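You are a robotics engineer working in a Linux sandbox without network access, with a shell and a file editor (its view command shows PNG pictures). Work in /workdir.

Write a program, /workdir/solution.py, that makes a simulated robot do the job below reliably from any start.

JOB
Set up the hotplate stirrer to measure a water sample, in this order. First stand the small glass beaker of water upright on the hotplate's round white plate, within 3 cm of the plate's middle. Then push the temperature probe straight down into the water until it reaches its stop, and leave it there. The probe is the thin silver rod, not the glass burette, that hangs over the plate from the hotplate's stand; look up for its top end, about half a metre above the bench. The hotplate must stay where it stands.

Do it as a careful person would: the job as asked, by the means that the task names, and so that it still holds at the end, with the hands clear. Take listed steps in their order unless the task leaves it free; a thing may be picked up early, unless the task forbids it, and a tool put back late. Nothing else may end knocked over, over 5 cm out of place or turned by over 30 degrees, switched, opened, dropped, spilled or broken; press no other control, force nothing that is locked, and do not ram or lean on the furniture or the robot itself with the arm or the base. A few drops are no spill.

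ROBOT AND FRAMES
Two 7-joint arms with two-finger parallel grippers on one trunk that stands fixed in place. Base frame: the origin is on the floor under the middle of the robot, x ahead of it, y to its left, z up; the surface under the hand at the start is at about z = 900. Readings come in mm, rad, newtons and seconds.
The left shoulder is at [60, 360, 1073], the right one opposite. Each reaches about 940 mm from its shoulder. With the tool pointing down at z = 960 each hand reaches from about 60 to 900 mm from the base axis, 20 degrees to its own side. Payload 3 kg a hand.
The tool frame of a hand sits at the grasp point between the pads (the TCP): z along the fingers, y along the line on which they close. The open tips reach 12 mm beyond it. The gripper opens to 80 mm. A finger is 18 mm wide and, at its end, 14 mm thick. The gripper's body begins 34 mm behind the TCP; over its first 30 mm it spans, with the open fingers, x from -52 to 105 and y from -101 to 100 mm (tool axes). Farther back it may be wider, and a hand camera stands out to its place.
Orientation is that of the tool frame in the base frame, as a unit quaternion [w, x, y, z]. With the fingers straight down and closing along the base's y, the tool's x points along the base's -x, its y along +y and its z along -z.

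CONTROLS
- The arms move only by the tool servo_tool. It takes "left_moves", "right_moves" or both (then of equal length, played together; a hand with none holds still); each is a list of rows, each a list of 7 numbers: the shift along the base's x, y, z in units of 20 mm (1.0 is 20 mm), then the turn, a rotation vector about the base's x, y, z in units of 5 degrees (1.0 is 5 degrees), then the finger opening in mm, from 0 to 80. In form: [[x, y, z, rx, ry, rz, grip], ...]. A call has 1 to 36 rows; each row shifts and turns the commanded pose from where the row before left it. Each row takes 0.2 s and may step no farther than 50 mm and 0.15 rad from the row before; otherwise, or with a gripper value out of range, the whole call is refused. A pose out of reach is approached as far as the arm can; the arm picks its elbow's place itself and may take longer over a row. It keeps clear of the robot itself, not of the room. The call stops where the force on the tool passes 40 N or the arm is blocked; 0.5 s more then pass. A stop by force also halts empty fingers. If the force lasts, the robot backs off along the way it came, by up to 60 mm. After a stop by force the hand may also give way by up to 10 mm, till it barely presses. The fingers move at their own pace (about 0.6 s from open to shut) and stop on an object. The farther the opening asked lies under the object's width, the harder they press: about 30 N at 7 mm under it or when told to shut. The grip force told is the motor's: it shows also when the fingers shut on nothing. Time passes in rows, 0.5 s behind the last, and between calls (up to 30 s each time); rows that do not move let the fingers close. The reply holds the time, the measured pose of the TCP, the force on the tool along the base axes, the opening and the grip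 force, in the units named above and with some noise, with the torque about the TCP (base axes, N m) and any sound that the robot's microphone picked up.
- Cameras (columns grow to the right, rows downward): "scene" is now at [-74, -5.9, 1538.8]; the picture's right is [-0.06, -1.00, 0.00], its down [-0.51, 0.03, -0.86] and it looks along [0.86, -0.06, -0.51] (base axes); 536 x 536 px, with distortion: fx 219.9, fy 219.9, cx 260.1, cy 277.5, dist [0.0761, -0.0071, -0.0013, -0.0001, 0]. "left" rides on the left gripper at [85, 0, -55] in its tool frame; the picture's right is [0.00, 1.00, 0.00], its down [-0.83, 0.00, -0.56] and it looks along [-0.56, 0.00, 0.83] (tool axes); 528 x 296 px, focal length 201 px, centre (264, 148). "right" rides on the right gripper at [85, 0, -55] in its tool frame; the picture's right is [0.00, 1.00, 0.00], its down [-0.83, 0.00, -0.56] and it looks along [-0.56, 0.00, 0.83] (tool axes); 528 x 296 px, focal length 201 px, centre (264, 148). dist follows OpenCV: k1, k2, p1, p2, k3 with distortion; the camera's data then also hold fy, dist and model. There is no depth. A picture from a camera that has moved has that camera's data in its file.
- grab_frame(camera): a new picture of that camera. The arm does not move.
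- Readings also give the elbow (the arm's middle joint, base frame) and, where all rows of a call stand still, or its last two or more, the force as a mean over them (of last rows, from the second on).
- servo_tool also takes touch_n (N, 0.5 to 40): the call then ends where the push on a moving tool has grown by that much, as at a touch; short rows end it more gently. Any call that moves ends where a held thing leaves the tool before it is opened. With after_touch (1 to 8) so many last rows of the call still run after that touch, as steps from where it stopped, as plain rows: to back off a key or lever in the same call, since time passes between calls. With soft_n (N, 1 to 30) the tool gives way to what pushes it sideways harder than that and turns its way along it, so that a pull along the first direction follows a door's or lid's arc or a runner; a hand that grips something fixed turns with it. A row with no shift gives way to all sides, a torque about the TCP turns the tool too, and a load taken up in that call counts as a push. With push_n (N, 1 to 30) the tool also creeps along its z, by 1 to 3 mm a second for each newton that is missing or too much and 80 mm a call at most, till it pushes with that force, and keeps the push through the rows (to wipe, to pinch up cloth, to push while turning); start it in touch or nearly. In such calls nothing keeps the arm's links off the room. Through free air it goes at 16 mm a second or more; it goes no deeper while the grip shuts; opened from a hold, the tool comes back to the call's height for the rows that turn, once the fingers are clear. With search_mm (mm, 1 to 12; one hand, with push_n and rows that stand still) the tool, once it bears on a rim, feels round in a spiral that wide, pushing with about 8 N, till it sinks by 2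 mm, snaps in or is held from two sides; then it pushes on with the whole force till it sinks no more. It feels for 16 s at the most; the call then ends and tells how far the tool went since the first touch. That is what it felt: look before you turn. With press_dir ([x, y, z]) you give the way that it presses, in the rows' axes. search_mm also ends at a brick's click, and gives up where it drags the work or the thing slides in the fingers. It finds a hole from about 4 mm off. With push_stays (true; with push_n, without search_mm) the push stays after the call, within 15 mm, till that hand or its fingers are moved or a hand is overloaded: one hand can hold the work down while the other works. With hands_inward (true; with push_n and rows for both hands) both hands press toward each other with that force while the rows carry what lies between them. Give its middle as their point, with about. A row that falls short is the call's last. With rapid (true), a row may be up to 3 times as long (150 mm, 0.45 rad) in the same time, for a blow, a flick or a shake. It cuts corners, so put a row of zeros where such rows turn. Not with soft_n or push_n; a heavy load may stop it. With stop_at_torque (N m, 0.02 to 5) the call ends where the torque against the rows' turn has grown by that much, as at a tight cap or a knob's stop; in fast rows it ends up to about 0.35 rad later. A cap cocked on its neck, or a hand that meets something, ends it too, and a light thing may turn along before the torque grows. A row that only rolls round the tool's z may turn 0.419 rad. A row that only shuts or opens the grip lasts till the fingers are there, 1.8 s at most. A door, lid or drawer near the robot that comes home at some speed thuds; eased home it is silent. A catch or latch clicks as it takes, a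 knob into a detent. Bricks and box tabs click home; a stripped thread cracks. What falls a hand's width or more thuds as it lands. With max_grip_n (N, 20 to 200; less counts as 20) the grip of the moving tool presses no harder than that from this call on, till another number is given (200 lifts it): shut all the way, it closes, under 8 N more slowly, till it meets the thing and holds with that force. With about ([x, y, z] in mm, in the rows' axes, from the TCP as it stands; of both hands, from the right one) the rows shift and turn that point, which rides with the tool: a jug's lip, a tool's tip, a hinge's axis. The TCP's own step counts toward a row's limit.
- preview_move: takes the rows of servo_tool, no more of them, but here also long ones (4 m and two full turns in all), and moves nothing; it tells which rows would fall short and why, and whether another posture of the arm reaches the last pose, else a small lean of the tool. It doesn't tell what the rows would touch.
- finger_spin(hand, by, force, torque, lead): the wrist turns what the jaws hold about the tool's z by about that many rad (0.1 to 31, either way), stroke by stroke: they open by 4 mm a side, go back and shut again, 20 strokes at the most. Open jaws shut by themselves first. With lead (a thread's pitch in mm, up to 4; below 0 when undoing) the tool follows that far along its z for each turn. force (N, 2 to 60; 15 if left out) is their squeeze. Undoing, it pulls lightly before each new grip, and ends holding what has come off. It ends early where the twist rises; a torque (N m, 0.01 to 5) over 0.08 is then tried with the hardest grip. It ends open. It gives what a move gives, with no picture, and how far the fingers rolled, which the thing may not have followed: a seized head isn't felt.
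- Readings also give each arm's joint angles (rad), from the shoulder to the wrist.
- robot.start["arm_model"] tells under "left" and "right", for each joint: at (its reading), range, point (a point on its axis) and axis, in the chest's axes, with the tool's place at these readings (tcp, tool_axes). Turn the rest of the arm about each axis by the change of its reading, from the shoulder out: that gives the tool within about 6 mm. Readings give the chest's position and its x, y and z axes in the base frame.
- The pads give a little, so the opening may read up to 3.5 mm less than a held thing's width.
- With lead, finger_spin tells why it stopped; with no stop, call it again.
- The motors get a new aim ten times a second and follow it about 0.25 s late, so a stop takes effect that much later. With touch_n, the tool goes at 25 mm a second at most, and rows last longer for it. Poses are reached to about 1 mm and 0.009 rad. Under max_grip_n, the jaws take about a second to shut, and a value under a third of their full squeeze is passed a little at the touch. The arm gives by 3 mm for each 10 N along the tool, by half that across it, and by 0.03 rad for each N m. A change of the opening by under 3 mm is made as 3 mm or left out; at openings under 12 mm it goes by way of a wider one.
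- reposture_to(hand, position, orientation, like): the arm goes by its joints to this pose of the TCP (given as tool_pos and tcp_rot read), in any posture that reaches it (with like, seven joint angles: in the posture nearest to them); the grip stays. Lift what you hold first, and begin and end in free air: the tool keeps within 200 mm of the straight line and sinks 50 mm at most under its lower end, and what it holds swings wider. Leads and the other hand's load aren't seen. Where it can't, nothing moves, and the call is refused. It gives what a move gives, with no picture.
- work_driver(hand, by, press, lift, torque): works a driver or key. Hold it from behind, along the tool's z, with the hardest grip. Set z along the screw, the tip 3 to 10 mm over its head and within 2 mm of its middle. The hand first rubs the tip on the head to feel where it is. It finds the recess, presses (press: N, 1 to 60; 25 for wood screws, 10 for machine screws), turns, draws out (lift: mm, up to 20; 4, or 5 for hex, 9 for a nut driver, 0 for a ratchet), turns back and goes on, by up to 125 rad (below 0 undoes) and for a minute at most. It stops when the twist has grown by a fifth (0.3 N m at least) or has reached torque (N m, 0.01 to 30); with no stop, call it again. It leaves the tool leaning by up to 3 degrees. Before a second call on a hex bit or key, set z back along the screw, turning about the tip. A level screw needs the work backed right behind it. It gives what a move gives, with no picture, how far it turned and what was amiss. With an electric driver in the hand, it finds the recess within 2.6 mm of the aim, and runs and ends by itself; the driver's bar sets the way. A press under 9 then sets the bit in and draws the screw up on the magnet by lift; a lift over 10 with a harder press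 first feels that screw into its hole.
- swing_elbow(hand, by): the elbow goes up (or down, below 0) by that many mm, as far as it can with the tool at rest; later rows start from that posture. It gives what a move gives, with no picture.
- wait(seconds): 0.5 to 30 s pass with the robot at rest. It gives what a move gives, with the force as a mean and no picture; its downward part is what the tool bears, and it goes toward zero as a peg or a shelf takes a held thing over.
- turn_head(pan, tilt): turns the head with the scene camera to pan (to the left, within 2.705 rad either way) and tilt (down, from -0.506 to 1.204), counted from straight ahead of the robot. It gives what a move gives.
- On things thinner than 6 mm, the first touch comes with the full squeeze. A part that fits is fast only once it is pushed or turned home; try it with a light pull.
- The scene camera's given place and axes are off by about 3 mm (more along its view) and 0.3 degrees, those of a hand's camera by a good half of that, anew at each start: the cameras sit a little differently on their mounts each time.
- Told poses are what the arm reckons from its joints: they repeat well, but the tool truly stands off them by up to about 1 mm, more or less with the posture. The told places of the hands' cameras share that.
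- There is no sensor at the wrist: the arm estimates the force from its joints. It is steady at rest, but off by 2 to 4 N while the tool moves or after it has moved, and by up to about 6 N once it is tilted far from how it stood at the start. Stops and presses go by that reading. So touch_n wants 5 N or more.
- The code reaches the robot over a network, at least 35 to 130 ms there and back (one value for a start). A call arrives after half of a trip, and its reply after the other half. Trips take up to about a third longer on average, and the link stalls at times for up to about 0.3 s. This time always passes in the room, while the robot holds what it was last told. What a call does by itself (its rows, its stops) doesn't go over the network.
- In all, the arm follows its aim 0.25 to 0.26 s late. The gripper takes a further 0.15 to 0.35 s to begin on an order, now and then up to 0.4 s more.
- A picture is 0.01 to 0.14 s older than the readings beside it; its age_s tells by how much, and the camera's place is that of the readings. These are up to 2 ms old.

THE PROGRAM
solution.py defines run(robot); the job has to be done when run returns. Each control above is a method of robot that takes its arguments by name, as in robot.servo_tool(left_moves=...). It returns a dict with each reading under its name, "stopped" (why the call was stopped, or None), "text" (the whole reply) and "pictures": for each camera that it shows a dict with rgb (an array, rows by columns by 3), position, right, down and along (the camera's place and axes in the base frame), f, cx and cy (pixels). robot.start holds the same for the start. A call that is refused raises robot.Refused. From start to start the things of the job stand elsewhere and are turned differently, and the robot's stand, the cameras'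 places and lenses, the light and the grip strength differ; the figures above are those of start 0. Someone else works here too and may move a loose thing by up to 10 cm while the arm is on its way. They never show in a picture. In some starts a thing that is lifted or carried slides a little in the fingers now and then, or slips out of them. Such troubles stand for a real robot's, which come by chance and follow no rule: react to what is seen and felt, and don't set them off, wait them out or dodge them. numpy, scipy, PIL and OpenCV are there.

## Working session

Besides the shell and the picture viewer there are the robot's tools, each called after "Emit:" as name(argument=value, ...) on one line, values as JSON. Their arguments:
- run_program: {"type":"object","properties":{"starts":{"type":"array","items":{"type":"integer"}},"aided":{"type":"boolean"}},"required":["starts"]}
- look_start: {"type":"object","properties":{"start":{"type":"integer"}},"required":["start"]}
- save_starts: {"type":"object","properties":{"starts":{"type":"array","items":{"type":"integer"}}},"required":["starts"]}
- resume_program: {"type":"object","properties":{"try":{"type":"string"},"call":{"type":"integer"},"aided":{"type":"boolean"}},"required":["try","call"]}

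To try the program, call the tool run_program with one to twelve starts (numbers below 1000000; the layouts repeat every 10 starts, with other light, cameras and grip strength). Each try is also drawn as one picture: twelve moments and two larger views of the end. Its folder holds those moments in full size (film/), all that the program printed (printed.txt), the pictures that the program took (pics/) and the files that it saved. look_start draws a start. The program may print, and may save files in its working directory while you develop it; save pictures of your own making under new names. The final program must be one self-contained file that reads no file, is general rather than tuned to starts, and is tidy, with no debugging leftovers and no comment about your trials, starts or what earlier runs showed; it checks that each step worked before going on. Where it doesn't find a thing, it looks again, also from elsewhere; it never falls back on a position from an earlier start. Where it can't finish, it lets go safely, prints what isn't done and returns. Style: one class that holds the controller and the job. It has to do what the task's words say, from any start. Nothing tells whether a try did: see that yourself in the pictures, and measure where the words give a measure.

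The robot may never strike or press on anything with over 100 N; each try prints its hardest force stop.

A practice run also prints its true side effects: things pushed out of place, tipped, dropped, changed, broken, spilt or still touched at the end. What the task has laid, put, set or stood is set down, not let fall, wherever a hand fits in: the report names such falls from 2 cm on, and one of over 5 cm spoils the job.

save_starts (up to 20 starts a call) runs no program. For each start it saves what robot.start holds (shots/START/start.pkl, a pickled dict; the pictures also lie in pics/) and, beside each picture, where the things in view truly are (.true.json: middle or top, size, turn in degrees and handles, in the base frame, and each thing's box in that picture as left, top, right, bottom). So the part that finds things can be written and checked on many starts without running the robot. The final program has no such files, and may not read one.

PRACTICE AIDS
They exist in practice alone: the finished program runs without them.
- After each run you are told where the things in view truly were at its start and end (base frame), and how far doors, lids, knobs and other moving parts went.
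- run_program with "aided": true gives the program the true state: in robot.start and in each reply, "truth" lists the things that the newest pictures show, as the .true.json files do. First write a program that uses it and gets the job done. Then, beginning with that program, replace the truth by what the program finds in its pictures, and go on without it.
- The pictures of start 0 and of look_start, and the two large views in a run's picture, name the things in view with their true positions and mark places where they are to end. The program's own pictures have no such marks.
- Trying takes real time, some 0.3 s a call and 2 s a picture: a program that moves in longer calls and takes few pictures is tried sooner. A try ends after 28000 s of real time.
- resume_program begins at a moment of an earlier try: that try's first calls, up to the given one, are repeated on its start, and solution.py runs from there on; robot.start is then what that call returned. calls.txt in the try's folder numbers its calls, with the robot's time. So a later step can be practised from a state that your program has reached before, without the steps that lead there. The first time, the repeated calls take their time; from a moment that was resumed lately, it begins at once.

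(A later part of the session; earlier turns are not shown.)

View /workdir/runs/027_start119/film.png

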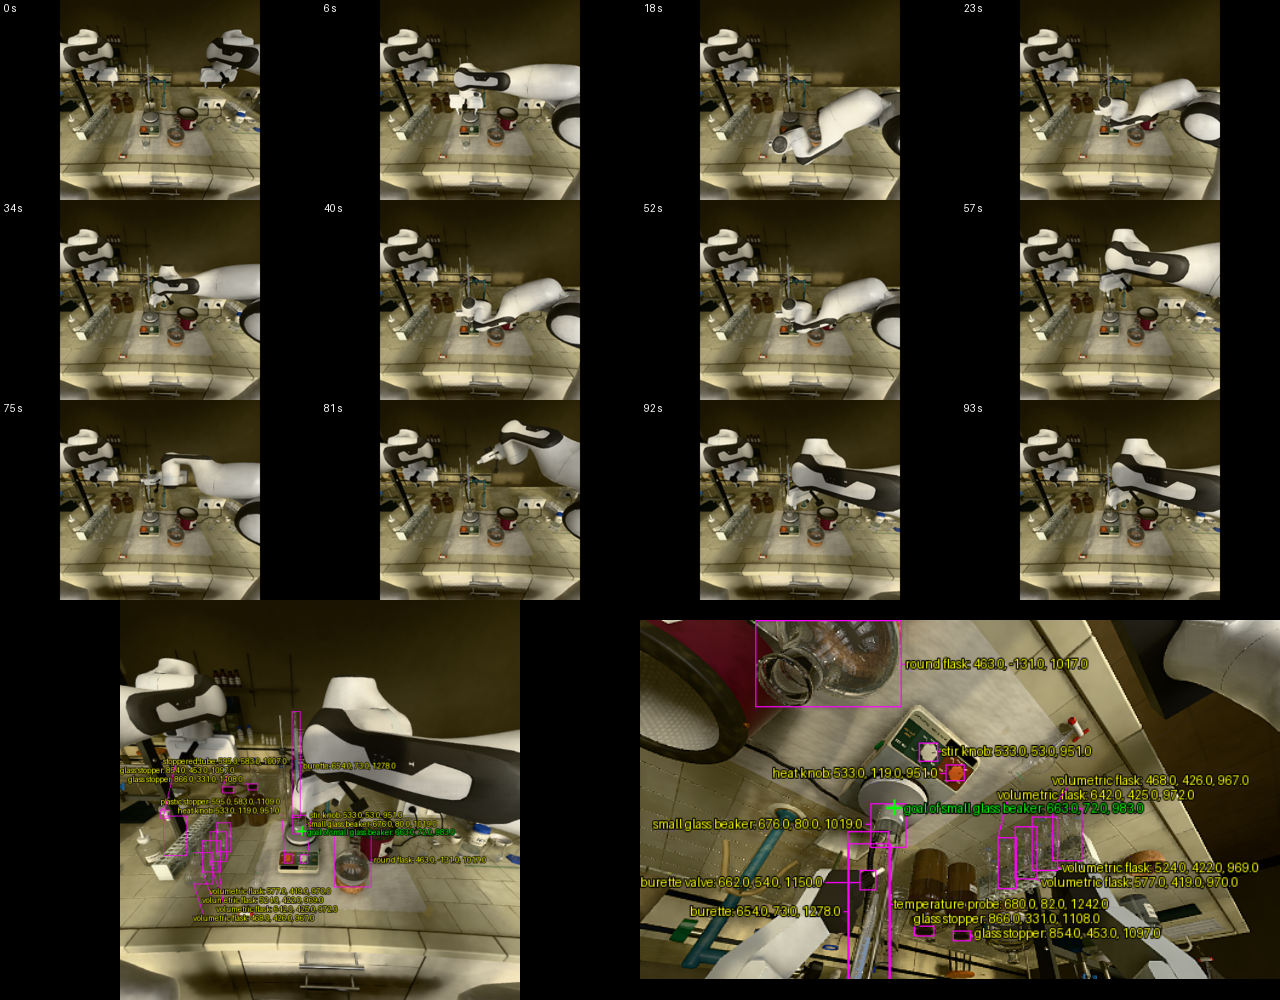

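Emit:
run_program(starts=[4021,17350,28861,93402,150773,264114,377245,481936,590687,702318,815529,926471])

```text
start 4021: the program ran to its end; ended at 85 s after 59 calls; force stops 0; side effects: none; picture: runs/028_start4021/film.png
truly, at the start (base frame, mm): small glass beaker middle [560.0, -22.0, 936.0], turned -129.0 degrees; round hot plate top [813.0, 21.0, 983.0], turned -90.0 degrees; temperature probe middle [830.0, 32.0, 1350.0], slid to 0.0 (shut 0.0, open 108.0); plastic stopper middle [745.0, 533.0, 1109.0], turned -90.0 degrees; round flask middle [613.0, -181.0, 1017.0], turned 123.0 degrees; volumetric flask middle [618.0, 376.0, 967.0], turned -3.0 degrees; volumetric flask middle [609.0, 424.0, 969.0], turned -50.0 degrees; mantle knob middle [722.0, -353.0, 964.0], turned to 0.0 degrees (shut 0.0, open 270.0); volumetric flask middle [674.0, 372.0, 969.0], turned -29.0 degrees; stoppered tube middle [745.0, 533.0, 1007.0], turned -90.0 degrees; volumetric flask middle [684.0, 451.0, 967.0], turned -16.0 degrees; volumetric flask middle [727.0, 369.0, 970.0], turned 5.0 degrees; burette middle [804.0, 23.0, 1278.0], turned -90.0 degrees; volumetric flask middle [743.0, 458.0, 966.0], turned -42.0 degrees; heating mantle middle [805.0, -312.0, 974.0], turned -90.0 degrees; nozzle cap middle [719.0, 633.0, 1035.0], turned -40.0 degrees
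truly, at the end (base frame, mm): small glass beaker middle [826.0, 29.0, 1019.0], turned -115.0 degrees; round hot plate top [813.0, 21.0, 983.0], turned -90.0 degrees; temperature probe middle [830.0, 32.0, 1242.0], slid to 108.0 (shut 0.0, open 108.0); burette middle [804.0, 23.0, 1278.0], turned -90.0 degrees; plastic stopper middle [745.0, 533.0, 1109.0], turned -90.0 degrees; round flask middle [613.0, -181.0, 1017.0], turned 123.0 degrees; burette valve middle [812.0, 4.0, 1150.0], turned to 0.0 degrees (shut 0.0, open 180.0); volumetric flask middle [618.0, 376.0, 967.0], turned -3.0 degrees; volumetric flask middle [609.0, 424.0, 969.0], turned -50.0 degrees; stir knob middle [683.0, 3.0, 951.0], turned to 0.0 degrees (shut 0.0, open 270.0); volumetric flask middle [674.0, 372.0, 969.0], turned -29.0 degrees; stoppered tube middle [745.0, 533.0, 1007.0], turned -90.0 degrees; heat knob middle [683.0, 69.0, 951.0], turned to 0.0 degrees (shut 0.0, open 270.0); volumetric flask middle [684.0, 451.0, 967.0], turned -16.0 degrees; volumetric flask middle [727.0, 369.0, 970.0], turned 5.0 degrees; hotplate power switch middle [748.0, -64.0, 930.0], turned to 0.0 degrees (shut 0.0, open 24.0)
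truly, parts that move: temperature probe slides from 0 (shut) to 108 (open) mm: 0 at the start, 0 to 108 on the way, 108 at the end; mantle knob turns from 0 (shut) to 270 (open) degrees: 0 at the start, 0 to 0 on the way, 0 at the end; burette valve turns from 0 (shut) to 180 (open) degrees: 0 at the start, 0 to 0 on the way, 0 at the end; stir knob turns from 0 (shut) to 270 (open) degrees: 0 at the start, 0 to 0 on the way, 0 at the end; heat knob turns from 0 (shut) to 270 (open) degrees: 0 at the start, 0 to 0 on the way, 0 at the end; hotplate power switch turns from 0 (shut) to 24 (open) degrees: 0 at the start, 0 to 0 on the way, 0 at the end; pear funnel stopcock turns from 0 (shut) to 90 (open) degrees: 90 at the start, 90 to 90 on the way, 90 at the end; top stirrer drawer unit drawer slides from 0 (shut) to 475 (open) mm: 0 at the start, 0 to 0 on the way, 0 at the end
The plate's middle is at x 813, y 21.
The beaker stands 16 mm from the plate's middle and 4 mm from the probe's line.
The finger went 109.1 mm down from the probe's top.
The beaker stands 17 mm from the plate's middle and 3 mm from the probe's line.
Done: the beaker stands on the plate and the probe is down at its stop.

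start 17350: the program ran to its end; ended at 83 s after 59 calls; force stops 0; side effects: none; picture: runs/028_start17350/film.png
truly, at the start (base frame, mm): small glass beaker middle [365.0, -55.0, 936.0], turned 82.0 degrees; round hot plate top [613.0, -79.0, 983.0], turned -90.0 degrees; temperature probe middle [630.0, -68.0, 1350.0], slid to 0.0 (shut 0.0, open 108.0); plastic stopper middle [545.0, 433.0, 1109.0], turned -90.0 degrees; burette middle [604.0, -77.0, 1278.0], turned -90.0 degrees; stoppered tube middle [545.0, 433.0, 1007.0], turned -90.0 degrees; burette valve middle [612.0, -96.0, 1150.0], turned to 0.0 degrees (shut 0.0, open 180.0); glass stopper middle [804.0, 303.0, 1097.0], turned -98.0 degrees; nozzle cap middle [519.0, 533.0, 1035.0], turned -40.0 degrees; heating mantle middle [605.0, -412.0, 974.0], turned -90.0 degrees; mantle knob middle [522.0, -453.0, 964.0], turned to 0.0 degrees (shut 0.0, open 270.0); round flask middle [413.0, -281.0, 1017.0], turned 123.0 degrees; glass stopper middle [816.0, 181.0, 1108.0], turned 110.0 degrees; volumetric flask middle [592.0, 359.0, 965.0], turned -8.0 degrees; volumetric flask middle [543.0, 358.0, 966.0], turned -42.0 degrees; volumetric flask middle [592.0, 275.0, 972.0], turned -21.0 degrees
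truly, at the end (base frame, mm): small glass beaker middle [626.0, -70.0, 1019.0], turned 81.0 degrees; round hot plate top [613.0, -78.0, 983.0], turned -90.0 degrees; temperature probe middle [630.0, -68.0, 1242.0], slid to 108.0 (shut 0.0, open 108.0); plastic stopper middle [545.0, 433.0, 1109.0], turned -90.0 degrees; burette middle [604.0, -77.0, 1278.0], turned -90.0 degrees; stoppered tube middle [545.0, 433.0, 1007.0], turned -90.0 degrees; glass stopper middle [804.0, 303.0, 1097.0], turned -98.0 degrees; round flask middle [413.0, -281.0, 1017.0], turned 123.0 degrees; burette valve middle [612.0, -96.0, 1150.0], turned to 0.0 degrees (shut 0.0, open 180.0); nozzle cap middle [519.0, 533.0, 1035.0], turned -40.0 degrees; glass stopper middle [816.0, 181.0, 1108.0], turned 110.0 degrees; volumetric flask middle [592.0, 359.0, 965.0], turned -8.0 degrees; volumetric flask middle [543.0, 358.0, 966.0], turned -42.0 degrees; volumetric flask middle [592.0, 275.0, 972.0], turned -21.0 degrees; stir knob middle [483.0, -97.0, 951.0], turned to 0.0 degrees (shut 0.0, open 270.0); volumetric flask middle [484.0, 351.0, 967.0], turned -16.0 degrees
truly, parts that move: temperature probe slides from 0 (shut) to 108 (open) mm: 0 at the start, 0 to 108 on the way, 108 at the end; burette valve turns from 0 (shut) to 180 (open) degrees: 0 at the start, 0 to 0 on the way, 0 at the end; mantle knob turns from 0 (shut) to 270 (open) degrees: 0 at the start, 0 to 0 on the way, 0 at the end; stir knob turns from 0 (shut) to 270 (open) degrees: 0 at the start, 0 to 0 on the way, 0 at the end; heat knob turns from 0 (shut) to 270 (open) degrees: 0 at the start, 0 to 0 on the way, 0 at the end; hotplate power switch turns from 0 (shut) to 24 (open) degrees: 0 at the start, 0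 to 0 on the way, 0 at the end; pear funnel stopcock turns from 0 (shut) to 90 (open) degrees: 90 at the start, 90 to 90 on the way, 90 at the end; top stirrer drawer unit drawer slides from 0 (shut) to 475 (open) mm: 0 at the start, 0 to 0 on the way, 0 at the end
The plate's middle is at x 612, y -78.
The beaker stands 15 mm from the plate's middle and 5 mm from the probe's line.
The finger went 108.2 mm down from the probe's top.
The beaker stands 17 mm from the plate's middle and 4 mm from the probe's line.
Done: the beaker stands on the plate and the probe is down at its stop.

start 28861: the program ran to its end; ended at 89 s after 60 calls; force stops 0; side effects: none; picture: runs/028_start28861/film.png
truly, at the start (base frame, mm): small glass beaker middle [560.0, -22.0, 936.0], turned -129.0 degrees; round hot plate top [813.0, 21.0, 983.0], turned -90.0 degrees; temperature probe middle [830.0, 32.0, 1350.0], slid to 0.0 (shut 0.0, open 108.0); plastic stopper middle [745.0, 533.0, 1109.0], turned -90.0 degrees; round flask middle [613.0, -181.0, 1017.0], turned 123.0 degrees; volumetric flask middle [618.0, 376.0, 967.0], turned -3.0 degrees; volumetric flask middle [609.0, 424.0, 969.0], turned -50.0 degrees; mantle knob middle [722.0, -353.0, 964.0], turned to 0.0 degrees (shut 0.0, open 270.0); volumetric flask middle [674.0, 372.0, 969.0], turned -29.0 degrees; stoppered tube middle [745.0, 533.0, 1007.0], turned -90.0 degrees; volumetric flask middle [684.0, 451.0, 967.0], turned -16.0 degrees; volumetric flask middle [727.0, 369.0, 970.0], turned 5.0 degrees; burette middle [804.0, 23.0, 1278.0], turned -90.0 degrees; volumetric flask middle [743.0, 458.0, 966.0], turned -42.0 degrees; heating mantle middle [805.0, -312.0, 974.0],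 turned -90.0 degrees; nozzle cap middle [719.0, 633.0, 1035.0], turned -40.0 degrees
truly, at the end (base frame, mm): small glass beaker middle [824.0, 27.0, 1019.0], turned -129.0 degrees; round hot plate top [813.0, 21.0, 983.0], turned -90.0 degrees; temperature probe middle [830.0, 32.0, 1242.0], slid to 108.0 (shut 0.0, open 108.0); burette middle [804.0, 23.0, 1278.0], turned -90.0 degrees; plastic stopper middle [745.0, 533.0, 1109.0], turned -90.0 degrees; burette valve middle [812.0, 4.0, 1150.0], turned to 0.0 degrees (shut 0.0, open 180.0); round flask middle [613.0, -181.0, 1017.0], turned 123.0 degrees; volumetric flask middle [618.0, 376.0, 967.0], turned -3.0 degrees; volumetric flask middle [609.0, 424.0, 969.0], turned -50.0 degrees; stir knob middle [683.0, 3.0, 951.0], turned to 0.0 degrees (shut 0.0, open 270.0); volumetric flask middle [674.0, 372.0, 969.0], turned -29.0 degrees; stoppered tube middle [745.0, 533.0, 1007.0], turned -90.0 degrees; heat knob middle [683.0, 69.0, 951.0], turned to 0.0 degrees (shut 0.0, open 270.0); volumetric flask middle [684.0, 451.0, 967.0], turned -16.0 degrees; volumetric flask middle [727.0, 369.0, 970.0], turned 5.0 degrees; hotplate power switch middle [748.0, -64.0, 930.0], turned to 0.0 degrees (shut 0.0, open 24.0)
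truly, parts that move: temperature probe slides from 0 (shut) to 108 (open) mm: 0 at the start, 0 to 108 on the way, 108 at the end; mantle knob turns from 0 (shut) to 270 (open) degrees: 0 at the start, 0 to 0 on the way, 0 at the end; burette valve turns from 0 (shut) to 180 (open) degrees: 0 at the start, 0 to 0 on the way, 0 at the end; stir knob turns from 0 (shut) to 270 (open) degrees: 0 at the start, 0 to 0 on the way, 0 at the end; heat knob turns from 0 (shut) to 270 (open) degrees: 0 at the start, 0 to 0 on the way, 0 at the end; hotplate power switch turns from 0 (shut) to 24 (open) degrees: 0 at the start, 0 to 0 on the way, 0 at the end; pear funnel stopcock turns from 0 (shut) to 90 (open) degrees: 90 at the start, 90 to 90 on the way, 90 at the end; top stirrer drawer unit drawer slides from 0 (shut) to 475 (open) mm: 0 at the start, 0 to 0 on the way, 0 at the end
The plate's middle is at x 812, y 20.
The beaker stands 13 mm from the plate's middle and 7 mm from the probe's line.
The finger went 109.7 mm down from the probe's top.
The beaker stands 14 mm from the plate's middle and 6 mm from the probe's line.
Done: the beaker stands on the plate and the probe is down at its stop.

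start 93402: the program ran to its end; ended at 87 s after 59 calls; force stops 0; side effects: none; picture: runs/028_start93402/film.png
truly, at the start (base frame, mm): small glass beaker middle [364.0, 65.0, 936.0], turned -74.0 degrees; round hot plate top [613.0, 21.0, 983.0], turned -90.0 degrees; temperature probe middle [630.0, 32.0, 1350.0], slid to 0.0 (shut 0.0, open 108.0); plastic stopper middle [545.0, 533.0, 1109.0], turned -90.0 degrees; glass stopper middle [804.0, 403.0, 1097.0], turned -98.0 degrees; glass stopper middle [816.0, 281.0, 1108.0], turned 110.0 degrees; burette middle [604.0, 23.0, 1278.0], turned -90.0 degrees; stoppered tube middle [545.0, 533.0, 1007.0], turned -90.0 degrees; mantle knob middle [522.0, -353.0, 964.0], turned to 0.0 degrees (shut 0.0, open 270.0); heating mantle middle [605.0, -312.0, 974.0], turned -90.0 degrees; volumetric flask middle [592.0, 375.0, 972.0], turned -21.0 degrees; volumetric flask middle [527.0, 369.0, 970.0], turned 5.0 degrees; volumetric flask middle [661.0, 372.0, 971.0], turned -47.0 degrees; volumetric flask middle [474.0, 372.0, 969.0], turned -29.0 degrees; volumetric flask middle [592.0, 459.0, 965.0], turned -8.0 degrees; volumetric flask middle [543.0, 458.0, 966.0], turned -42.0 degrees
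truly, at the end (base frame, mm): small glass beaker middle [624.0, 29.0, 1019.0], turned -74.0 degrees; round hot plate top [613.0, 22.0, 983.0], turned -90.0 degrees; temperature probe middle [630.0, 32.0, 1242.0], slid to 108.0 (shut 0.0, open 108.0); plastic stopper middle [545.0, 533.0, 1109.0], turned -90.0 degrees; burette middle [604.0, 23.0, 1278.0], turned -90.0 degrees; glass stopper middle [804.0, 403.0, 1097.0], turned -98.0 degrees; round flask middle [413.0, -181.0, 1017.0], turned 123.0 degrees; burette valve middle [612.0, 4.0, 1150.0], turned to 0.0 degrees (shut 0.0, open 180.0); glass stopper middle [816.0, 281.0, 1108.0], turned 110.0 degrees; stoppered tube middle [545.0, 533.0, 1007.0], turned -90.0 degrees; volumetric flask middle [592.0, 375.0, 972.0], turned -21.0 degrees; volumetric flask middle [527.0, 369.0, 970.0], turned 5.0 degrees; volumetric flask middle [661.0, 372.0, 971.0], turned -47.0 degrees; stir knob middle [483.0, 3.0, 951.0], turned to 0.0 degrees (shut 0.0, open 270.0); volumetric flask middle [474.0, 372.0, 969.0], turned -29.0 degrees; volumetric flask middle [592.0, 459.0, 965.0], turned -8.0 degrees
truly, parts that move: temperature probe slides from 0 (shut) to 108 (open) mm: 0 at the start, 0 to 108 on the way, 108 at the end; mantle knob turns from 0 (shut) to 270 (open) degrees: 0 at the start, 0 to 0 on the way, 0 at the end; burette valve turns from 0 (shut) to 180 (open) degrees: 0 at the start, 0 to 0 on the way, 0 at the end; stir knob turns from 0 (shut) to 270 (open) degrees: 0 at the start, 0 to 0 on the way, 0 at the end; heat knob turns from 0 (shut) to 270 (open) degrees: 0 at the start, 0 to 0 on the way, 0 at the end; hotplate power switch turns from 0 (shut) to 24 (open) degrees: 0 at the start, 0 to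 0 on the way, 0 at the end; pear funnel stopcock turns from 0 (shut) to 90 (open) degrees: 90 at the start, 90 to 90 on the way, 90 at the end; top stirrer drawer unit drawer slides from 0 (shut) to 475 (open) mm: 0 at the start, 0 to 0 on the way, 0 at the end
The plate's middle is at x 611, y 21.
The beaker stands 13 mm from the plate's middle and 7 mm from the probe's line.
The finger went 109.3 mm down from the probe's top.
The beaker stands 14 mm from the plate's middle and 6 mm from the probe's line.
Done: the beaker stands on the plate and the probe is down at its stop.

start 150773: the program ran to its end; ended at 88 s after 59 calls; force stops 0; side effects: none; picture: runs/028_start150773/film.png
truly, at the start (base frame, mm): small glass beaker middle [395.0, 58.0, 936.0], turned -103.0 degrees; round hot plate top [663.0, 21.0, 983.0], turned -90.0 degrees; temperature probe middle [680.0, 32.0, 1350.0], slid to 0.0 (shut 0.0, open 108.0); plastic stopper middle [595.0, 533.0, 1109.0], turned -90.0 degrees; mantle knob middle [572.0, -353.0, 964.0], turned to 0.0 degrees (shut 0.0, open 270.0); burette middle [654.0, 23.0, 1278.0], turned -90.0 degrees; stoppered tube middle [595.0, 533.0, 1007.0], turned -90.0 degrees; glass stopper middle [854.0, 403.0, 1097.0], turned -98.0 degrees; heating mantle middle [655.0, -312.0, 974.0], turned -90.0 degrees; volumetric flask middle [577.0, 369.0, 970.0], turned 5.0 degrees; glass stopper middle [866.0, 281.0, 1108.0], turned 110.0 degrees; volumetric flask middle [524.0, 372.0, 969.0], turned -29.0 degrees; volumetric flask middle [642.0, 375.0, 972.0], turned -21.0 degrees; volumetric flask middle [534.0, 451.0, 967.0], turned -16.0 degrees; round flask middle [463.0, -181.0, 1017.0], turned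 123.0 degrees; volumetric flask middle [593.0, 458.0, 966.0], turned -42.0 degrees
truly, at the end (base frame, mm): small glass beaker middle [675.0, 28.0, 1019.0], turned -103.0 degrees; round hot plate top [663.0, 21.0, 983.0], turned -90.0 degrees; temperature probe middle [680.0, 32.0, 1242.0], slid to 108.0 (shut 0.0, open 108.0); plastic stopper middle [595.0, 533.0, 1109.0], turned -90.0 degrees; burette middle [654.0, 23.0, 1278.0], turned -90.0 degrees; round flask middle [463.0, -181.0, 1017.0], turned 123.0 degrees; burette valve middle [662.0, 4.0, 1150.0], turned to 0.0 degrees (shut 0.0, open 180.0); stoppered tube middle [595.0, 533.0, 1007.0], turned -90.0 degrees; glass stopper middle [854.0, 403.0, 1097.0], turned -98.0 degrees; volumetric flask middle [577.0, 369.0, 970.0], turned 5.0 degrees; glass stopper middle [866.0, 281.0, 1108.0], turned 110.0 degrees; volumetric flask middle [524.0, 372.0, 969.0], turned -29.0 degrees; volumetric flask middle [642.0, 375.0, 972.0], turned -21.0 degrees; stir knob middle [533.0, 3.0, 951.0], turned to 0.0 degrees (shut 0.0, open 270.0); volumetric flask middle [534.0, 451.0, 967.0], turned -16.0 degrees; volumetric flask middle [593.0, 458.0, 966.0], turned -42.0 degrees
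truly, parts that move: temperature probe slides from 0 (shut) to 108 (open) mm: 0 at the start, 0 to 108 on the way, 108 at the end; mantle knob turns from 0 (shut) to 270 (open) degrees: 0 at the start, 0 to 0 on the way, 0 at the end; burette valve turns from 0 (shut) to 180 (open) degrees: 0 at the start, 0 to 0 on the way, 0 at the end; stir knob turns from 0 (shut) to 270 (open) degrees: 0 at the start, 0 to 0 on the way, 0 at the end; heat knob turns from 0 (shut) to 270 (open) degrees: 0 at the start, 0 to 0 on the way, 0 at the end; hotplate power switch turns from 0 (shut) to 24 (open) degrees: 0 at the start, 0 to 0 on the way, 0 at the end; pear funnel stopcock turns from 0 (shut) to 90 (open) degrees: 90 at the start, 90 to 90 on the way, 90 at the end; top stirrer drawer unit drawer slides from 0 (shut) to 475 (open) mm: 0 at the start, 0 to 0 on the way, 0 at the end
The plate's middle is at x 662, y 21.
The beaker stands 14 mm from the plate's middle and 6 mm from the probe's line.
The finger went 108.7 mm down from the probe's top.
The beaker stands 14 mm from the plate's middle and 6 mm from the probe's line.
Done: the beaker stands on the plate and the probe is down at its stop.

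start 264114: the program ran to its end; ended at 86 s after 58 calls; force stops 0; side effects: none; picture: runs/028_start264114/film.png
truly, at the start (base frame, mm): small glass beaker middle [425.0, 98.0, 936.0], turned 62.0 degrees; round hot plate top [663.0, 71.0, 983.0], turned -90.0 degrees; temperature probe middle [680.0, 82.0, 1350.0], slid to 0.0 (shut 0.0, open 108.0); burette middle [654.0, 73.0, 1278.0], turned -90.0 degrees; plastic stopper middle [595.0, 583.0, 1109.0], turned -90.0 degrees; mantle knob middle [572.0, -303.0, 964.0], turned to 0.0 degrees (shut 0.0, open 270.0); glass stopper middle [866.0, 331.0, 1108.0], turned 110.0 degrees; burette valve middle [662.0, 54.0, 1150.0], turned to 0.0 degrees (shut 0.0, open 180.0); glass stopper middle [854.0, 453.0, 1097.0], turned -98.0 degrees; volumetric flask middle [577.0, 419.0, 970.0], turned 5.0 degrees; heating mantle middle [655.0, -262.0, 974.0], turned -90.0 degrees; volumetric flask middle [524.0, 422.0, 969.0], turned -29.0 degrees; volumetric flask middle [642.0, 425.0, 972.0], turned -21.0 degrees; stoppered tube middle [595.0, 583.0, 1007.0], turned -90.0 degrees; volumetric flask middle [468.0, 426.0, 967.0], turned -3.0 degrees; small glass beaker middle [605.0, -460.0, 936.0], turned -94.0 degrees
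truly, at the end (base frame, mm): small glass beaker middle [673.0, 80.0, 1019.0], turned 57.0 degrees; round hot plate top [663.0, 72.0, 983.0], turned -90.0 degrees; temperature probe middle [680.0, 82.0, 1242.0], slid to 108.0 (shut 0.0, open 108.0); burette middle [654.0, 73.0, 1278.0], turned -90.0 degrees; plastic stopper middle [595.0, 583.0, 1109.0], turned -90.0 degrees; round flask middle [463.0, -131.0, 1017.0], turned 123.0 degrees; burette valve middle [662.0, 54.0, 1150.0], turned to 0.0 degrees (shut 0.0, open 180.0); glass stopper middle [866.0, 331.0, 1108.0], turned 110.0 degrees; glass stopper middle [854.0, 453.0, 1097.0], turned -98.0 degrees; volumetric flask middle [577.0, 419.0, 970.0], turned 5.0 degrees; volumetric flask middle [524.0, 422.0, 969.0], turned -29.0 degrees; stir knob middle [533.0, 53.0, 951.0], turned to 0.0 degrees (shut 0.0, open 270.0); volumetric flask middle [642.0, 425.0, 972.0], turned -21.0 degrees; stoppered tube middle [595.0, 583.0, 1007.0], turned -90.0 degrees; volumetric flask middle [468.0, 426.0, 967.0], turned -3.0 degrees; heat knob middle [533.0, 119.0, 951.0], turned to 0.0 degrees (shut 0.0, open 270.0)
truly, parts that move: temperature probe slides from 0 (shut) to 108 (open) mm: 0 at the start, 0 to 108 on the way, 108 at the end; mantle knob turns from 0 (shut) to 270 (open) degrees: 0 at the start, 0 to 0 on the way, 0 at the end; burette valve turns from 0 (shut) to 180 (open) degrees: 0 at the start, 0 to 0 on the way, 0 at the end; stir knob turns from 0 (shut) to 270 (open) degrees: 0 at the start, 0 to 0 on the way, 0 at the end; heat knob turns from 0 (shut) to 270 (open) degrees: 0 at the start, 0 to 0 on the way, 0 at the end; hotplate power switch turns from 0 (shut) to 24 (open) degrees: 0 at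 the start, 0 to 0 on the way, 0 at the end; pear funnel stopcock turns from 0 (shut) to 90 (open) degrees: 90 at the start, 90 to 90 on the way, 90 at the end; top stirrer drawer unit drawer slides from 0 (shut) to 475 (open) mm: 0 at the start, 0 to 0 on the way, 0 at the end
The plate's middle is at x 661, y 71.
The beaker stands 13 mm from the plate's middle and 7 mm from the probe's line.
The finger went 109.2 mm down from the probe's top.
The beaker stands 13 mm from the plate's middle and 7 mm from the probe's line.
Done: the beaker stands on the plate and the probe is down at its stop.

start 377245: the program ran to its end; ended at 85 s after 58 calls; force stops 0; side effects: none; picture: runs/028_start377245/film.png
truly, at the start (base frame, mm): small glass beaker middle [381.0, 3.0, 936.0], turned -5.0 degrees; round hot plate top [613.0, 21.0, 983.0], turned -90.0 degrees; temperature probe middle [630.0, 32.0, 1350.0], slid to 0.0 (shut 0.0, open 108.0); plastic stopper middle [545.0, 533.0, 1109.0], turned -90.0 degrees; glass stopper middle [804.0, 403.0, 1097.0], turned -98.0 degrees; glass stopper middle [816.0, 281.0, 1108.0], turned 110.0 degrees; burette middle [604.0, 23.0, 1278.0], turned -90.0 degrees; stoppered tube middle [545.0, 533.0, 1007.0], turned -90.0 degrees; mantle knob middle [522.0, -353.0, 964.0], turned to 0.0 degrees (shut 0.0, open 270.0); heating mantle middle [605.0, -312.0, 974.0], turned -90.0 degrees; volumetric flask middle [592.0, 375.0, 972.0], turned -21.0 degrees; volumetric flask middle [527.0, 369.0, 970.0], turned 5.0 degrees; volumetric flask middle [661.0, 372.0, 971.0], turned -47.0 degrees; volumetric flask middle [474.0, 372.0, 969.0], turned -29.0 degrees; volumetric flask middle [592.0, 459.0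, 965.0], turned -8.0 degrees; volumetric flask middle [543.0, 458.0, 966.0], turned -42.0 degrees
truly, at the end (base frame, mm): small glass beaker middle [624.0, 29.0, 1019.0], turned 4.0 degrees; round hot plate top [613.0, 22.0, 983.0], turned -90.0 degrees; temperature probe middle [630.0, 32.0, 1242.0], slid to 108.0 (shut 0.0, open 108.0); plastic stopper middle [545.0, 533.0, 1109.0], turned -90.0 degrees; burette middle [604.0, 23.0, 1278.0], turned -90.0 degrees; glass stopper middle [804.0, 403.0, 1097.0], turned -98.0 degrees; round flask middle [413.0, -181.0, 1017.0], turned 123.0 degrees; burette valve middle [612.0, 4.0, 1150.0], turned to 0.0 degrees (shut 0.0, open 180.0); glass stopper middle [816.0, 281.0, 1108.0], turned 110.0 degrees; stoppered tube middle [545.0, 533.0, 1007.0], turned -90.0 degrees; volumetric flask middle [592.0, 375.0, 972.0], turned -21.0 degrees; volumetric flask middle [527.0, 369.0, 970.0], turned 5.0 degrees; stir knob middle [483.0, 3.0, 951.0], turned to 0.0 degrees (shut 0.0, open 270.0); volumetric flask middle [661.0, 372.0, 971.0], turned -47.0 degrees; volumetric flask middle [474.0, 372.0, 969.0], turned -29.0 degrees; volumetric flask middle [592.0, 459.0, 965.0], turned -8.0 degrees
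truly, parts that move: temperature probe slides from 0 (shut) to 108 (open) mm: 0 at the start, 0 to 108 on the way, 108 at the end; mantle knob turns from 0 (shut) to 270 (open) degrees: 0 at the start, 0 to 0 on the way, 0 at the end; burette valve turns from 0 (shut) to 180 (open) degrees: 0 at the start, 0 to 0 on the way, 0 at the end; stir knob turns from 0 (shut) to 270 (open) degrees: 0 at the start, 0 to 0 on the way, 0 at the end; heat knob turns from 0 (shut) to 270 (open) degrees: 0 at the start, 0 to 0 on the way, 0 at the end; hotplate power switch turns from 0 (shut) to 24 (open) degrees: 0 at the start, 0 to 0 on the way, 0 at the end; pear funnel stopcock turns from 0 (shut) to 90 (open) degrees: 90 at the start, 90 to 90 on the way, 90 at the end; top stirrer drawer unit drawer slides from 0 (shut) to 475 (open) mm: 0 at the start, 0 to 0 on the way, 0 at the end
The plate's middle is at x 612, y 22.
The beaker stands 14 mm from the plate's middle and 6 mm from the probe's line.
The finger went 108.8 mm down from the probe's top.
The beaker stands 15 mm from the plate's middle and 5 mm from the probe's line.
Done: the beaker stands on the plate and the probe is down at its stop.

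start 481936: the program ran to its end; ended at 89 s after 58 calls; force stops 0; side effects: none; picture: runs/028_start481936/film.png
truly, at the start (base frame, mm): small glass beaker middle [452.0, 84.0, 936.0], turned -8.0 degrees; round hot plate top [713.0, 21.0, 983.0], turned -90.0 degrees; temperature probe middle [730.0, 32.0, 1350.0], slid to 0.0 (shut 0.0, open 108.0); plastic stopper middle [645.0, 533.0, 1109.0], turned -90.0 degrees; mantle knob middle [622.0, -353.0, 964.0], turned to 0.0 degrees (shut 0.0, open 270.0); stoppered tube middle [645.0, 533.0, 1007.0], turned -90.0 degrees; burette middle [704.0, 23.0, 1278.0], turned -90.0 degrees; volumetric flask middle [574.0, 372.0, 969.0], turned -29.0 degrees; volumetric flask middle [627.0, 369.0, 970.0], turned 5.0 degrees; round flask middle [513.0, -181.0, 1017.0], turned 123.0 degrees; volumetric flask middle [518.0, 376.0, 967.0], turned -3.0 degrees; heating mantle middle [705.0, -312.0, 974.0], turned -90.0 degrees; volumetric flask middle [509.0, 424.0, 969.0], turned -50.0 degrees; volumetric flask middle [584.0, 451.0, 967.0], turned -16.0 degrees; volumetric flask middle [692.0, 375.0, 972.0], turned -21.0 degrees; volumetric flask middle [643.0, 458.0, 966.0], turned -42.0 degrees
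truly, at the end (base frame, mm): small glass beaker middle [727.0, 29.0, 1019.0], turned -8.0 degrees; round hot plate top [713.0, 22.0, 983.0], turned -90.0 degrees; temperature probe middle [730.0, 32.0, 1242.0], slid to 108.0 (shut 0.0, open 108.0); plastic stopper middle [645.0, 533.0, 1109.0], turned -90.0 degrees; burette middle [704.0, 23.0, 1278.0], turned -90.0 degrees; burette valve middle [712.0, 4.0, 1150.0], turned to 0.0 degrees (shut 0.0, open 180.0); round flask middle [513.0, -181.0, 1017.0], turned 123.0 degrees; stoppered tube middle [645.0, 533.0, 1007.0], turned -90.0 degrees; volumetric flask middle [574.0, 372.0, 969.0], turned -29.0 degrees; volumetric flask middle [627.0, 369.0, 970.0], turned 5.0 degrees; volumetric flask middle [518.0, 376.0, 967.0], turned -3.0 degrees; stir knob middle [583.0, 3.0, 951.0], turned to 0.0 degrees (shut 0.0, open 270.0); volumetric flask middle [509.0, 424.0, 969.0], turned -50.0 degrees; volumetric flask middle [584.0, 451.0, 967.0], turned -16.0 degrees; volumetric flask middle [692.0, 375.0, 972.0], turned -21.0 degrees; volumetric flask middle [643.0, 458.0, 966.0], turned -42.0 degrees
truly, parts that move: temperature probe slides from 0 (shut) to 108 (open) mm: 0 at the start, 0 to 108 on the way, 108 at the end; mantle knob turns from 0 (shut) to 270 (open) degrees: 0 at the start, 0 to 0 on the way, 0 at the end; burette valve turns from 0 (shut) to 180 (open) degrees: 0 at the start, 0 to 0 on the way, 0 at the end; stir knob turns from 0 (shut) to 270 (open) degrees: 0 at the start, 0 to 0 on the way, 0 at the end; heat knob turns from 0 (shut) to 270 (open) degrees: 0 at the start, 0 to 0 on the way, 0 at the end; hotplate power switch turns from 0 (shut) to 24 (open) degrees: 0 at the start, 0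 to 0 on the way, 0 at the end; pear funnel stopcock turns from 0 (shut) to 90 (open) degrees: 90 at the start, 90 to 90 on the way, 90 at the end; top stirrer drawer unit drawer slides from 0 (shut) to 475 (open) mm: 0 at the start, 0 to 0 on the way, 0 at the end
The plate's middle is at x 714, y 22.
The beaker stands 16 mm from the plate's middle and 4 mm from the probe's line.
The finger went 109.1 mm down from the probe's top.
The beaker stands 17 mm from the plate's middle and 3 mm from the probe's line.
Done: the beaker stands on the plate and the probe is down at its stop.

start 590687: the program ran to its end; ended at 84 s after 58 calls; force stops 0; side effects: none; picture: runs/028_start590687/film.png
truly, at the start (base frame, mm): small glass beaker middle [490.0, -111.0, 936.0], turned -96.0 degrees; round hot plate top [713.0, -179.0, 983.0], turned -90.0 degrees; temperature probe middle [730.0, -168.0, 1350.0], slid to 0.0 (shut 0.0, open 108.0); plastic stopper middle [645.0, 333.0, 1109.0], turned -90.0 degrees; nozzle cap middle [619.0, 433.0, 1035.0], turned -40.0 degrees; stoppered tube middle [645.0, 333.0, 1007.0], turned -90.0 degrees; dispensing bottle middle [619.0, 433.0, 960.0], turned -40.0 degrees; volumetric flask middle [584.0, 251.0, 967.0], turned -16.0 degrees; volumetric flask middle [643.0, 258.0, 966.0], turned -42.0 degrees; volumetric flask middle [509.0, 224.0, 969.0], turned -50.0 degrees; volumetric flask middle [692.0, 259.0, 965.0], turned -8.0 degrees; long test tube rack middle [712.0, 321.0, 940.0], turned 0.0 degrees; volumetric flask middle [574.0, 172.0, 969.0], turned -29.0 degrees; volumetric flask middle [518.0, 176.0, 967.0], turned -3.0 degrees; volumetric flask middle [627.0, 169.0, 970.0], turned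 5.0 degrees; glass stopper middle [664.0, 714.0, 1099.0], turned 110.0 degrees
truly, at the end (base frame, mm): small glass beaker middle [725.0, -170.0, 1019.0], turned -98.0 degrees; round hot plate top [713.0, -178.0, 983.0], turned -90.0 degrees; temperature probe middle [730.0, -168.0, 1242.0], slid to 108.0 (shut 0.0, open 108.0); plastic stopper middle [645.0, 333.0, 1109.0], turned -90.0 degrees; burette middle [704.0, -177.0, 1278.0], turned -90.0 degrees; nozzle cap middle [619.0, 433.0, 1035.0], turned -40.0 degrees; stoppered tube middle [645.0, 333.0, 1007.0], turned -90.0 degrees; round flask middle [513.0, -381.0, 1017.0], turned 123.0 degrees; burette valve middle [712.0, -196.0, 1150.0], turned to 0.0 degrees (shut 0.0, open 180.0); dispensing bottle middle [619.0, 433.0, 960.0], turned -40.0 degrees; stir knob middle [583.0, -197.0, 951.0], turned to 0.0 degrees (shut 0.0, open 270.0); volumetric flask middle [584.0, 251.0, 967.0], turned -16.0 degrees; volumetric flask middle [643.0, 258.0, 966.0], turned -42.0 degrees; heat knob middle [583.0, -131.0, 951.0], turned to 0.0 degrees (shut 0.0, open 270.0); volumetric flask middle [509.0, 224.0, 969.0], turned -50.0 degrees; volumetric flask middle [692.0, 259.0, 965.0], turned -8.0 degrees
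truly, parts that move: temperature probe slides from 0 (shut) to 108 (open) mm: 0 at the start, 0 to 108 on the way, 108 at the end; burette valve turns from 0 (shut) to 180 (open) degrees: 0 at the start, 0 to 0 on the way, 0 at the end; stir knob turns from 0 (shut) to 270 (open) degrees: 0 at the start, 0 to 0 on the way, 0 at the end; heat knob turns from 0 (shut) to 270 (open) degrees: 0 at the start, 0 to 0 on the way, 0 at the end; pear funnel stopcock turns from 0 (shut) to 90 (open) degrees: 90 at the start, 90 to 90 on the way, 90 at the end; top stirrer drawer unit drawer slides from 0 (shut) to 475 (open) mm: 0 at the start, 0 to 0 on the way, 0 at the end; hotplate power switch turns from 0 (shut) to 24 (open) degrees: 0 at the start, 0 to 0 on the way, 0 at the end; mantle knob turns from 0 (shut) to 270 (open) degrees: 0 at the start, 0 to 0 on the way, 0 at the end
The plate's middle is at x 712, y -179.
The beaker stands 14 mm from the plate's middle and 5 mm from the probe's line.
The finger went 108.7 mm down from the probe's top.
The beaker stands 15 mm from the plate's middle and 4 mm from the probe's line.
Done: the beaker stands on the plate and the probe is down at its stop.

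start 702318: the program ran to its end; ended at 86 s after 59 calls; force stops 0; side effects: none; picture: runs/028_start702318/film.png
truly, at the start (base frame, mm): small glass beaker middle [423.0, 27.0, 936.0], turned -4.0 degrees; round hot plate top [663.0, 71.0, 983.0], turned -90.0 degrees; temperature probe middle [680.0, 82.0, 1350.0], slid to 0.0 (shut 0.0, open 108.0); burette middle [654.0, 73.0, 1278.0], turned -90.0 degrees; plastic stopper middle [595.0, 583.0, 1109.0], turned -90.0 degrees; mantle knob middle [572.0, -303.0, 964.0], turned to 0.0 degrees (shut 0.0, open 270.0); glass stopper middle [866.0, 331.0, 1108.0], turned 110.0 degrees; burette valve middle [662.0, 54.0, 1150.0], turned to 0.0 degrees (shut 0.0, open 180.0); glass stopper middle [854.0, 453.0, 1097.0], turned -98.0 degrees; volumetric flask middle [577.0, 419.0, 970.0], turned 5.0 degrees; heating mantle middle [655.0, -262.0, 974.0], turned -90.0 degrees; volumetric flask middle [524.0, 422.0, 969.0], turned -29.0 degrees; volumetric flask middle [642.0, 425.0, 972.0], turned -21.0 degrees; stoppered tube middle [595.0, 583.0, 1007.0], turned -90.0 degrees; volumetric flask middle [468.0, 426.0, 967.0], turned -3.0 degrees; small glass beaker middle [605.0, -460.0, 936.0], turned -94.0 degrees
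truly, at the end (base frame, mm): small glass beaker middle [673.0, 78.0, 1019.0], turned 5.0 degrees; round hot plate top [663.0, 72.0, 983.0], turned -90.0 degrees; temperature probe middle [680.0, 82.0, 1242.0], slid to 108.0 (shut 0.0, open 108.0); burette middle [654.0, 73.0, 1278.0], turned -90.0 degrees; plastic stopper middle [595.0, 583.0, 1109.0], turned -90.0 degrees; round flask middle [463.0, -131.0, 1017.0], turned 123.0 degrees; burette valve middle [662.0, 54.0, 1150.0], turned to 0.0 degrees (shut 0.0, open 180.0); glass stopper middle [866.0, 331.0, 1108.0], turned 110.0 degrees; glass stopper middle [854.0, 453.0, 1097.0], turned -98.0 degrees; volumetric flask middle [577.0, 419.0, 970.0], turned 5.0 degrees; stir knob middle [533.0, 53.0, 951.0], turned to 0.0 degrees (shut 0.0, open 270.0); volumetric flask middle [524.0, 422.0, 969.0], turned -29.0 degrees; volumetric flask middle [642.0, 425.0, 972.0], turned -21.0 degrees; stoppered tube middle [595.0, 583.0, 1007.0], turned -90.0 degrees; volumetric flask middle [468.0, 426.0, 967.0], turned -3.0 degrees; heat knob middle [533.0, 119.0, 951.0], turned to 0.0 degrees (shut 0.0, open 270.0)
truly, parts that move: temperature probe slides from 0 (shut) to 108 (open) mm: 0 at the start, 0 to 108 on the way, 108 at the end; mantle knob turns from 0 (shut) to 270 (open) degrees: 0 at the start, 0 to 0 on the way, 0 at the end; burette valve turns from 0 (shut) to 180 (open) degrees: 0 at the start, 0 to 0 on the way, 0 at the end; stir knob turns from 0 (shut) to 270 (open) degrees: 0 at the start, 0 to 0 on the way, 0 at the end; heat knob turns from 0 (shut) to 270 (open) degrees: 0 at the start, 0 to 0 on the way, 0 at the end; hotplate power switch turns from 0 (shut) to 24 (open) degrees: 0 at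 the start, 0 to 0 on the way, 0 at the end; pear funnel stopcock turns from 0 (shut) to 90 (open) degrees: 90 at the start, 90 to 90 on the way, 90 at the end; top stirrer drawer unit drawer slides from 0 (shut) to 475 (open) mm: 0 at the start, 0 to 0 on the way, 0 at the end
The plate's middle is at x 662, y 71.
The beaker stands 14 mm from the plate's middle and 6 mm from the probe's line.
The finger went 109.3 mm down from the probe's top.
The beaker stands 14 mm from the plate's middle and 6 mm from the probe's line.
Done: the beaker stands on the plate and the probe is down at its stop.

start 815529: the program ran to its end; ended at 89 s after 58 calls; force stops 0; side effects: none; picture: runs/028_start815529/film.png
truly, at the start (base frame, mm): small glass beaker middle [401.0, 83.0, 936.0], turned -156.0 degrees; round hot plate top [663.0, 71.0, 983.0], turned -90.0 degrees; temperature probe middle [680.0, 82.0, 1350.0], slid to 0.0 (shut 0.0, open 108.0); mantle knob middle [572.0, -303.0, 964.0], turned to 0.0 degrees (shut 0.0, open 270.0); heating mantle middle [655.0, -262.0, 974.0], turned -90.0 degrees; small glass beaker middle [605.0, -460.0, 936.0], turned -94.0 degrees; round flask middle [463.0, -131.0, 1017.0], turned 123.0 degrees; glass plate middle [673.0, -259.0, 903.0], turned -90.0 degrees; burette middle [654.0, 73.0, 1278.0], turned -90.0 degrees
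truly, at the end (base frame, mm): small glass beaker middle [675.0, 78.0, 1019.0], turned -158.0 degrees; round hot plate top [663.0, 72.0, 983.0], turned -90.0 degrees; temperature probe middle [680.0, 82.0, 1242.0], slid to 108.0 (shut 0.0, open 108.0); burette middle [654.0, 73.0, 1278.0], turned -90.0 degrees; round flask middle [463.0, -131.0, 1017.0], turned 123.0 degrees; burette valve middle [662.0, 54.0, 1150.0], turned to 0.0 degrees (shut 0.0, open 180.0); stir knob middle [533.0, 53.0, 951.0], turned to 0.0 degrees (shut 0.0, open 270.0); heat knob middle [533.0, 119.0, 951.0], turned to 0.0 degrees (shut 0.0, open 270.0); hotplate power switch middle [598.0, -14.0, 930.0], turned to 0.0 degrees (shut 0.0, open 24.0); small separating funnel middle [384.0, 223.0, 923.0], turned -93.0 degrees; hotplate stirrer middle [639.0, 79.0, 1180.0], turned -90.0 degrees
truly, parts that move: temperature probe slides from 0 (shut) to 108 (open) mm: 0 at the start, 0 to 108 on the way, 108 at the end; mantle knob turns from 0 (shut) to 270 (open) degrees: 0 at the start, 0 to 0 on the way, 0 at the end; burette valve turns from 0 (shut) to 180 (open) degrees: 0 at the start, 0 to 0 on the way, 0 at the end; stir knob turns from 0 (shut) to 270 (open) degrees: 0 at the start, 0 to 0 on the way, 0 at the end; heat knob turns from 0 (shut) to 270 (open) degrees: 0 at the start, 0 to 0 on the way, 0 at the end; hotplate power switch turns from 0 (shut) to 24 (open) degrees: 0 at the start, 0 to 0 on the way, 0 at the end; pear funnel stopcock turns from 0 (shut) to 90 (open) degrees: 90 at the start, 90 to 90 on the way, 90 at the end; top stirrer drawer unit drawer slides from 0 (shut) to 475 (open) mm: 0 at the start, 0 to 0 on the way, 0 at the end
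The plate's middle is at x 662, y 72.
The beaker stands 14 mm from the plate's middle and 7 mm from the probe's line.
The finger went 109.2 mm down from the probe's top.
The beaker stands 15 mm from the plate's middle and 6 mm from the probe's line.
Done: the beaker stands on the plate and the probe is down at its stop.

start 926471: the program ran to its end; ended at 82 s after 60 calls; force stops 0; side effects: none; picture: runs/028_start926471/film.png
truly, at the start (base frame, mm): small glass beaker middle [560.0, -22.0, 936.0], turned -129.0 degrees; round hot plate top [813.0, 21.0, 983.0], turned -90.0 degrees; temperature probe middle [830.0, 32.0, 1350.0], slid to 0.0 (shut 0.0, open 108.0); plastic stopper middle [745.0, 533.0, 1109.0], turned -90.0 degrees; round flask middle [613.0, -181.0, 1017.0], turned 123.0 degrees; volumetric flask middle [618.0, 376.0, 967.0], turned -3.0 degrees; volumetric flask middle [609.0, 424.0, 969.0], turned -50.0 degrees; mantle knob middle [722.0, -353.0, 964.0], turned to 0.0 degrees (shut 0.0, open 270.0); volumetric flask middle [674.0, 372.0, 969.0], turned -29.0 degrees; stoppered tube middle [745.0, 533.0, 1007.0], turned -90.0 degrees; volumetric flask middle [684.0, 451.0, 967.0], turned -16.0 degrees; volumetric flask middle [727.0, 369.0, 970.0], turned 5.0 degrees; burette middle [804.0, 23.0, 1278.0], turned -90.0 degrees; volumetric flask middle [743.0, 458.0, 966.0], turned -42.0 degrees; heating mantle middle [805.0, -312.0, 974.0], turned -90.0 degrees; nozzle cap middle [719.0, 633.0, 1035.0], turned -40.0 degrees
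truly, at the end (base frame, mm): small glass beaker middle [826.0, 32.0, 1019.0], turned -119.0 degrees; round hot plate top [813.0, 21.0, 983.0], turned -90.0 degrees; temperature probe middle [830.0, 32.0, 1242.0], slid to 108.0 (shut 0.0, open 108.0); burette middle [804.0, 23.0, 1278.0], turned -90.0 degrees; plastic stopper middle [745.0, 533.0, 1109.0], turned -90.0 degrees; burette valve middle [812.0, 4.0, 1150.0], turned to 0.0 degrees (shut 0.0, open 180.0); round flask middle [613.0, -181.0, 1017.0], turned 123.0 degrees; volumetric flask middle [618.0, 376.0, 967.0], turned -3.0 degrees; stir knob middle [683.0, 3.0, 951.0], turned to 0.0 degrees (shut 0.0, open 270.0); volumetric flask middle [609.0, 424.0, 969.0], turned -50.0 degrees; volumetric flask middle [674.0, 372.0, 969.0], turned -29.0 degrees; stoppered tube middle [745.0, 533.0, 1007.0], turned -90.0 degrees; heat knob middle [683.0, 69.0, 951.0], turned to 0.0 degrees (shut 0.0, open 270.0); volumetric flask middle [684.0, 451.0, 967.0], turned -16.0 degrees; volumetric flask middle [727.0, 369.0, 970.0], turned 5.0 degrees; hotplate power switch middle [748.0, -64.0, 930.0], turned to 0.0 degrees (shut 0.0, open 24.0)
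truly, parts that move: temperature probe slides from 0 (shut) to 108 (open) mm: 0 at the start, 0 to 108 on the way, 108 at the end; mantle knob turns from 0 (shut) to 270 (open) degrees: 0 at the start, 0 to 0 on the way, 0 at the end; burette valve turns from 0 (shut) to 180 (open) degrees: 0 at the start, 0 to 0 on the way, 0 at the end; stir knob turns from 0 (shut) to 270 (open) degrees: 0 at the start, 0 to 0 on the way, 0 at the end; heat knob turns from 0 (shut) to 270 (open) degrees: 0 at the start, 0 to 0 on the way, 0 at the end; hotplate power switch turns from 0 (shut) to 24 (open) degrees: 0 at the start, 0 to 0 on the way, 0 at the end; pear funnel stopcock turns from 0 (shut) to 90 (open) degrees: 90 at the start, 90 to 90 on the way, 90 at the end; top stirrer drawer unit drawer slides from 0 (shut) to 475 (open) mm: 0 at the start, 0 to 0 on the way, 0 at the end
The plate's middle is at x 813, y 25.
The beaker stands 17 mm from the plate's middle and 3 mm from the probe's line.
The finger went 108.6 mm down from the probe's top.
The beaker stands 17 mm from the plate's middle and 3 mm from the probe's line.
Done: the beaker stands on the plate and the probe is down at its stop.
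```

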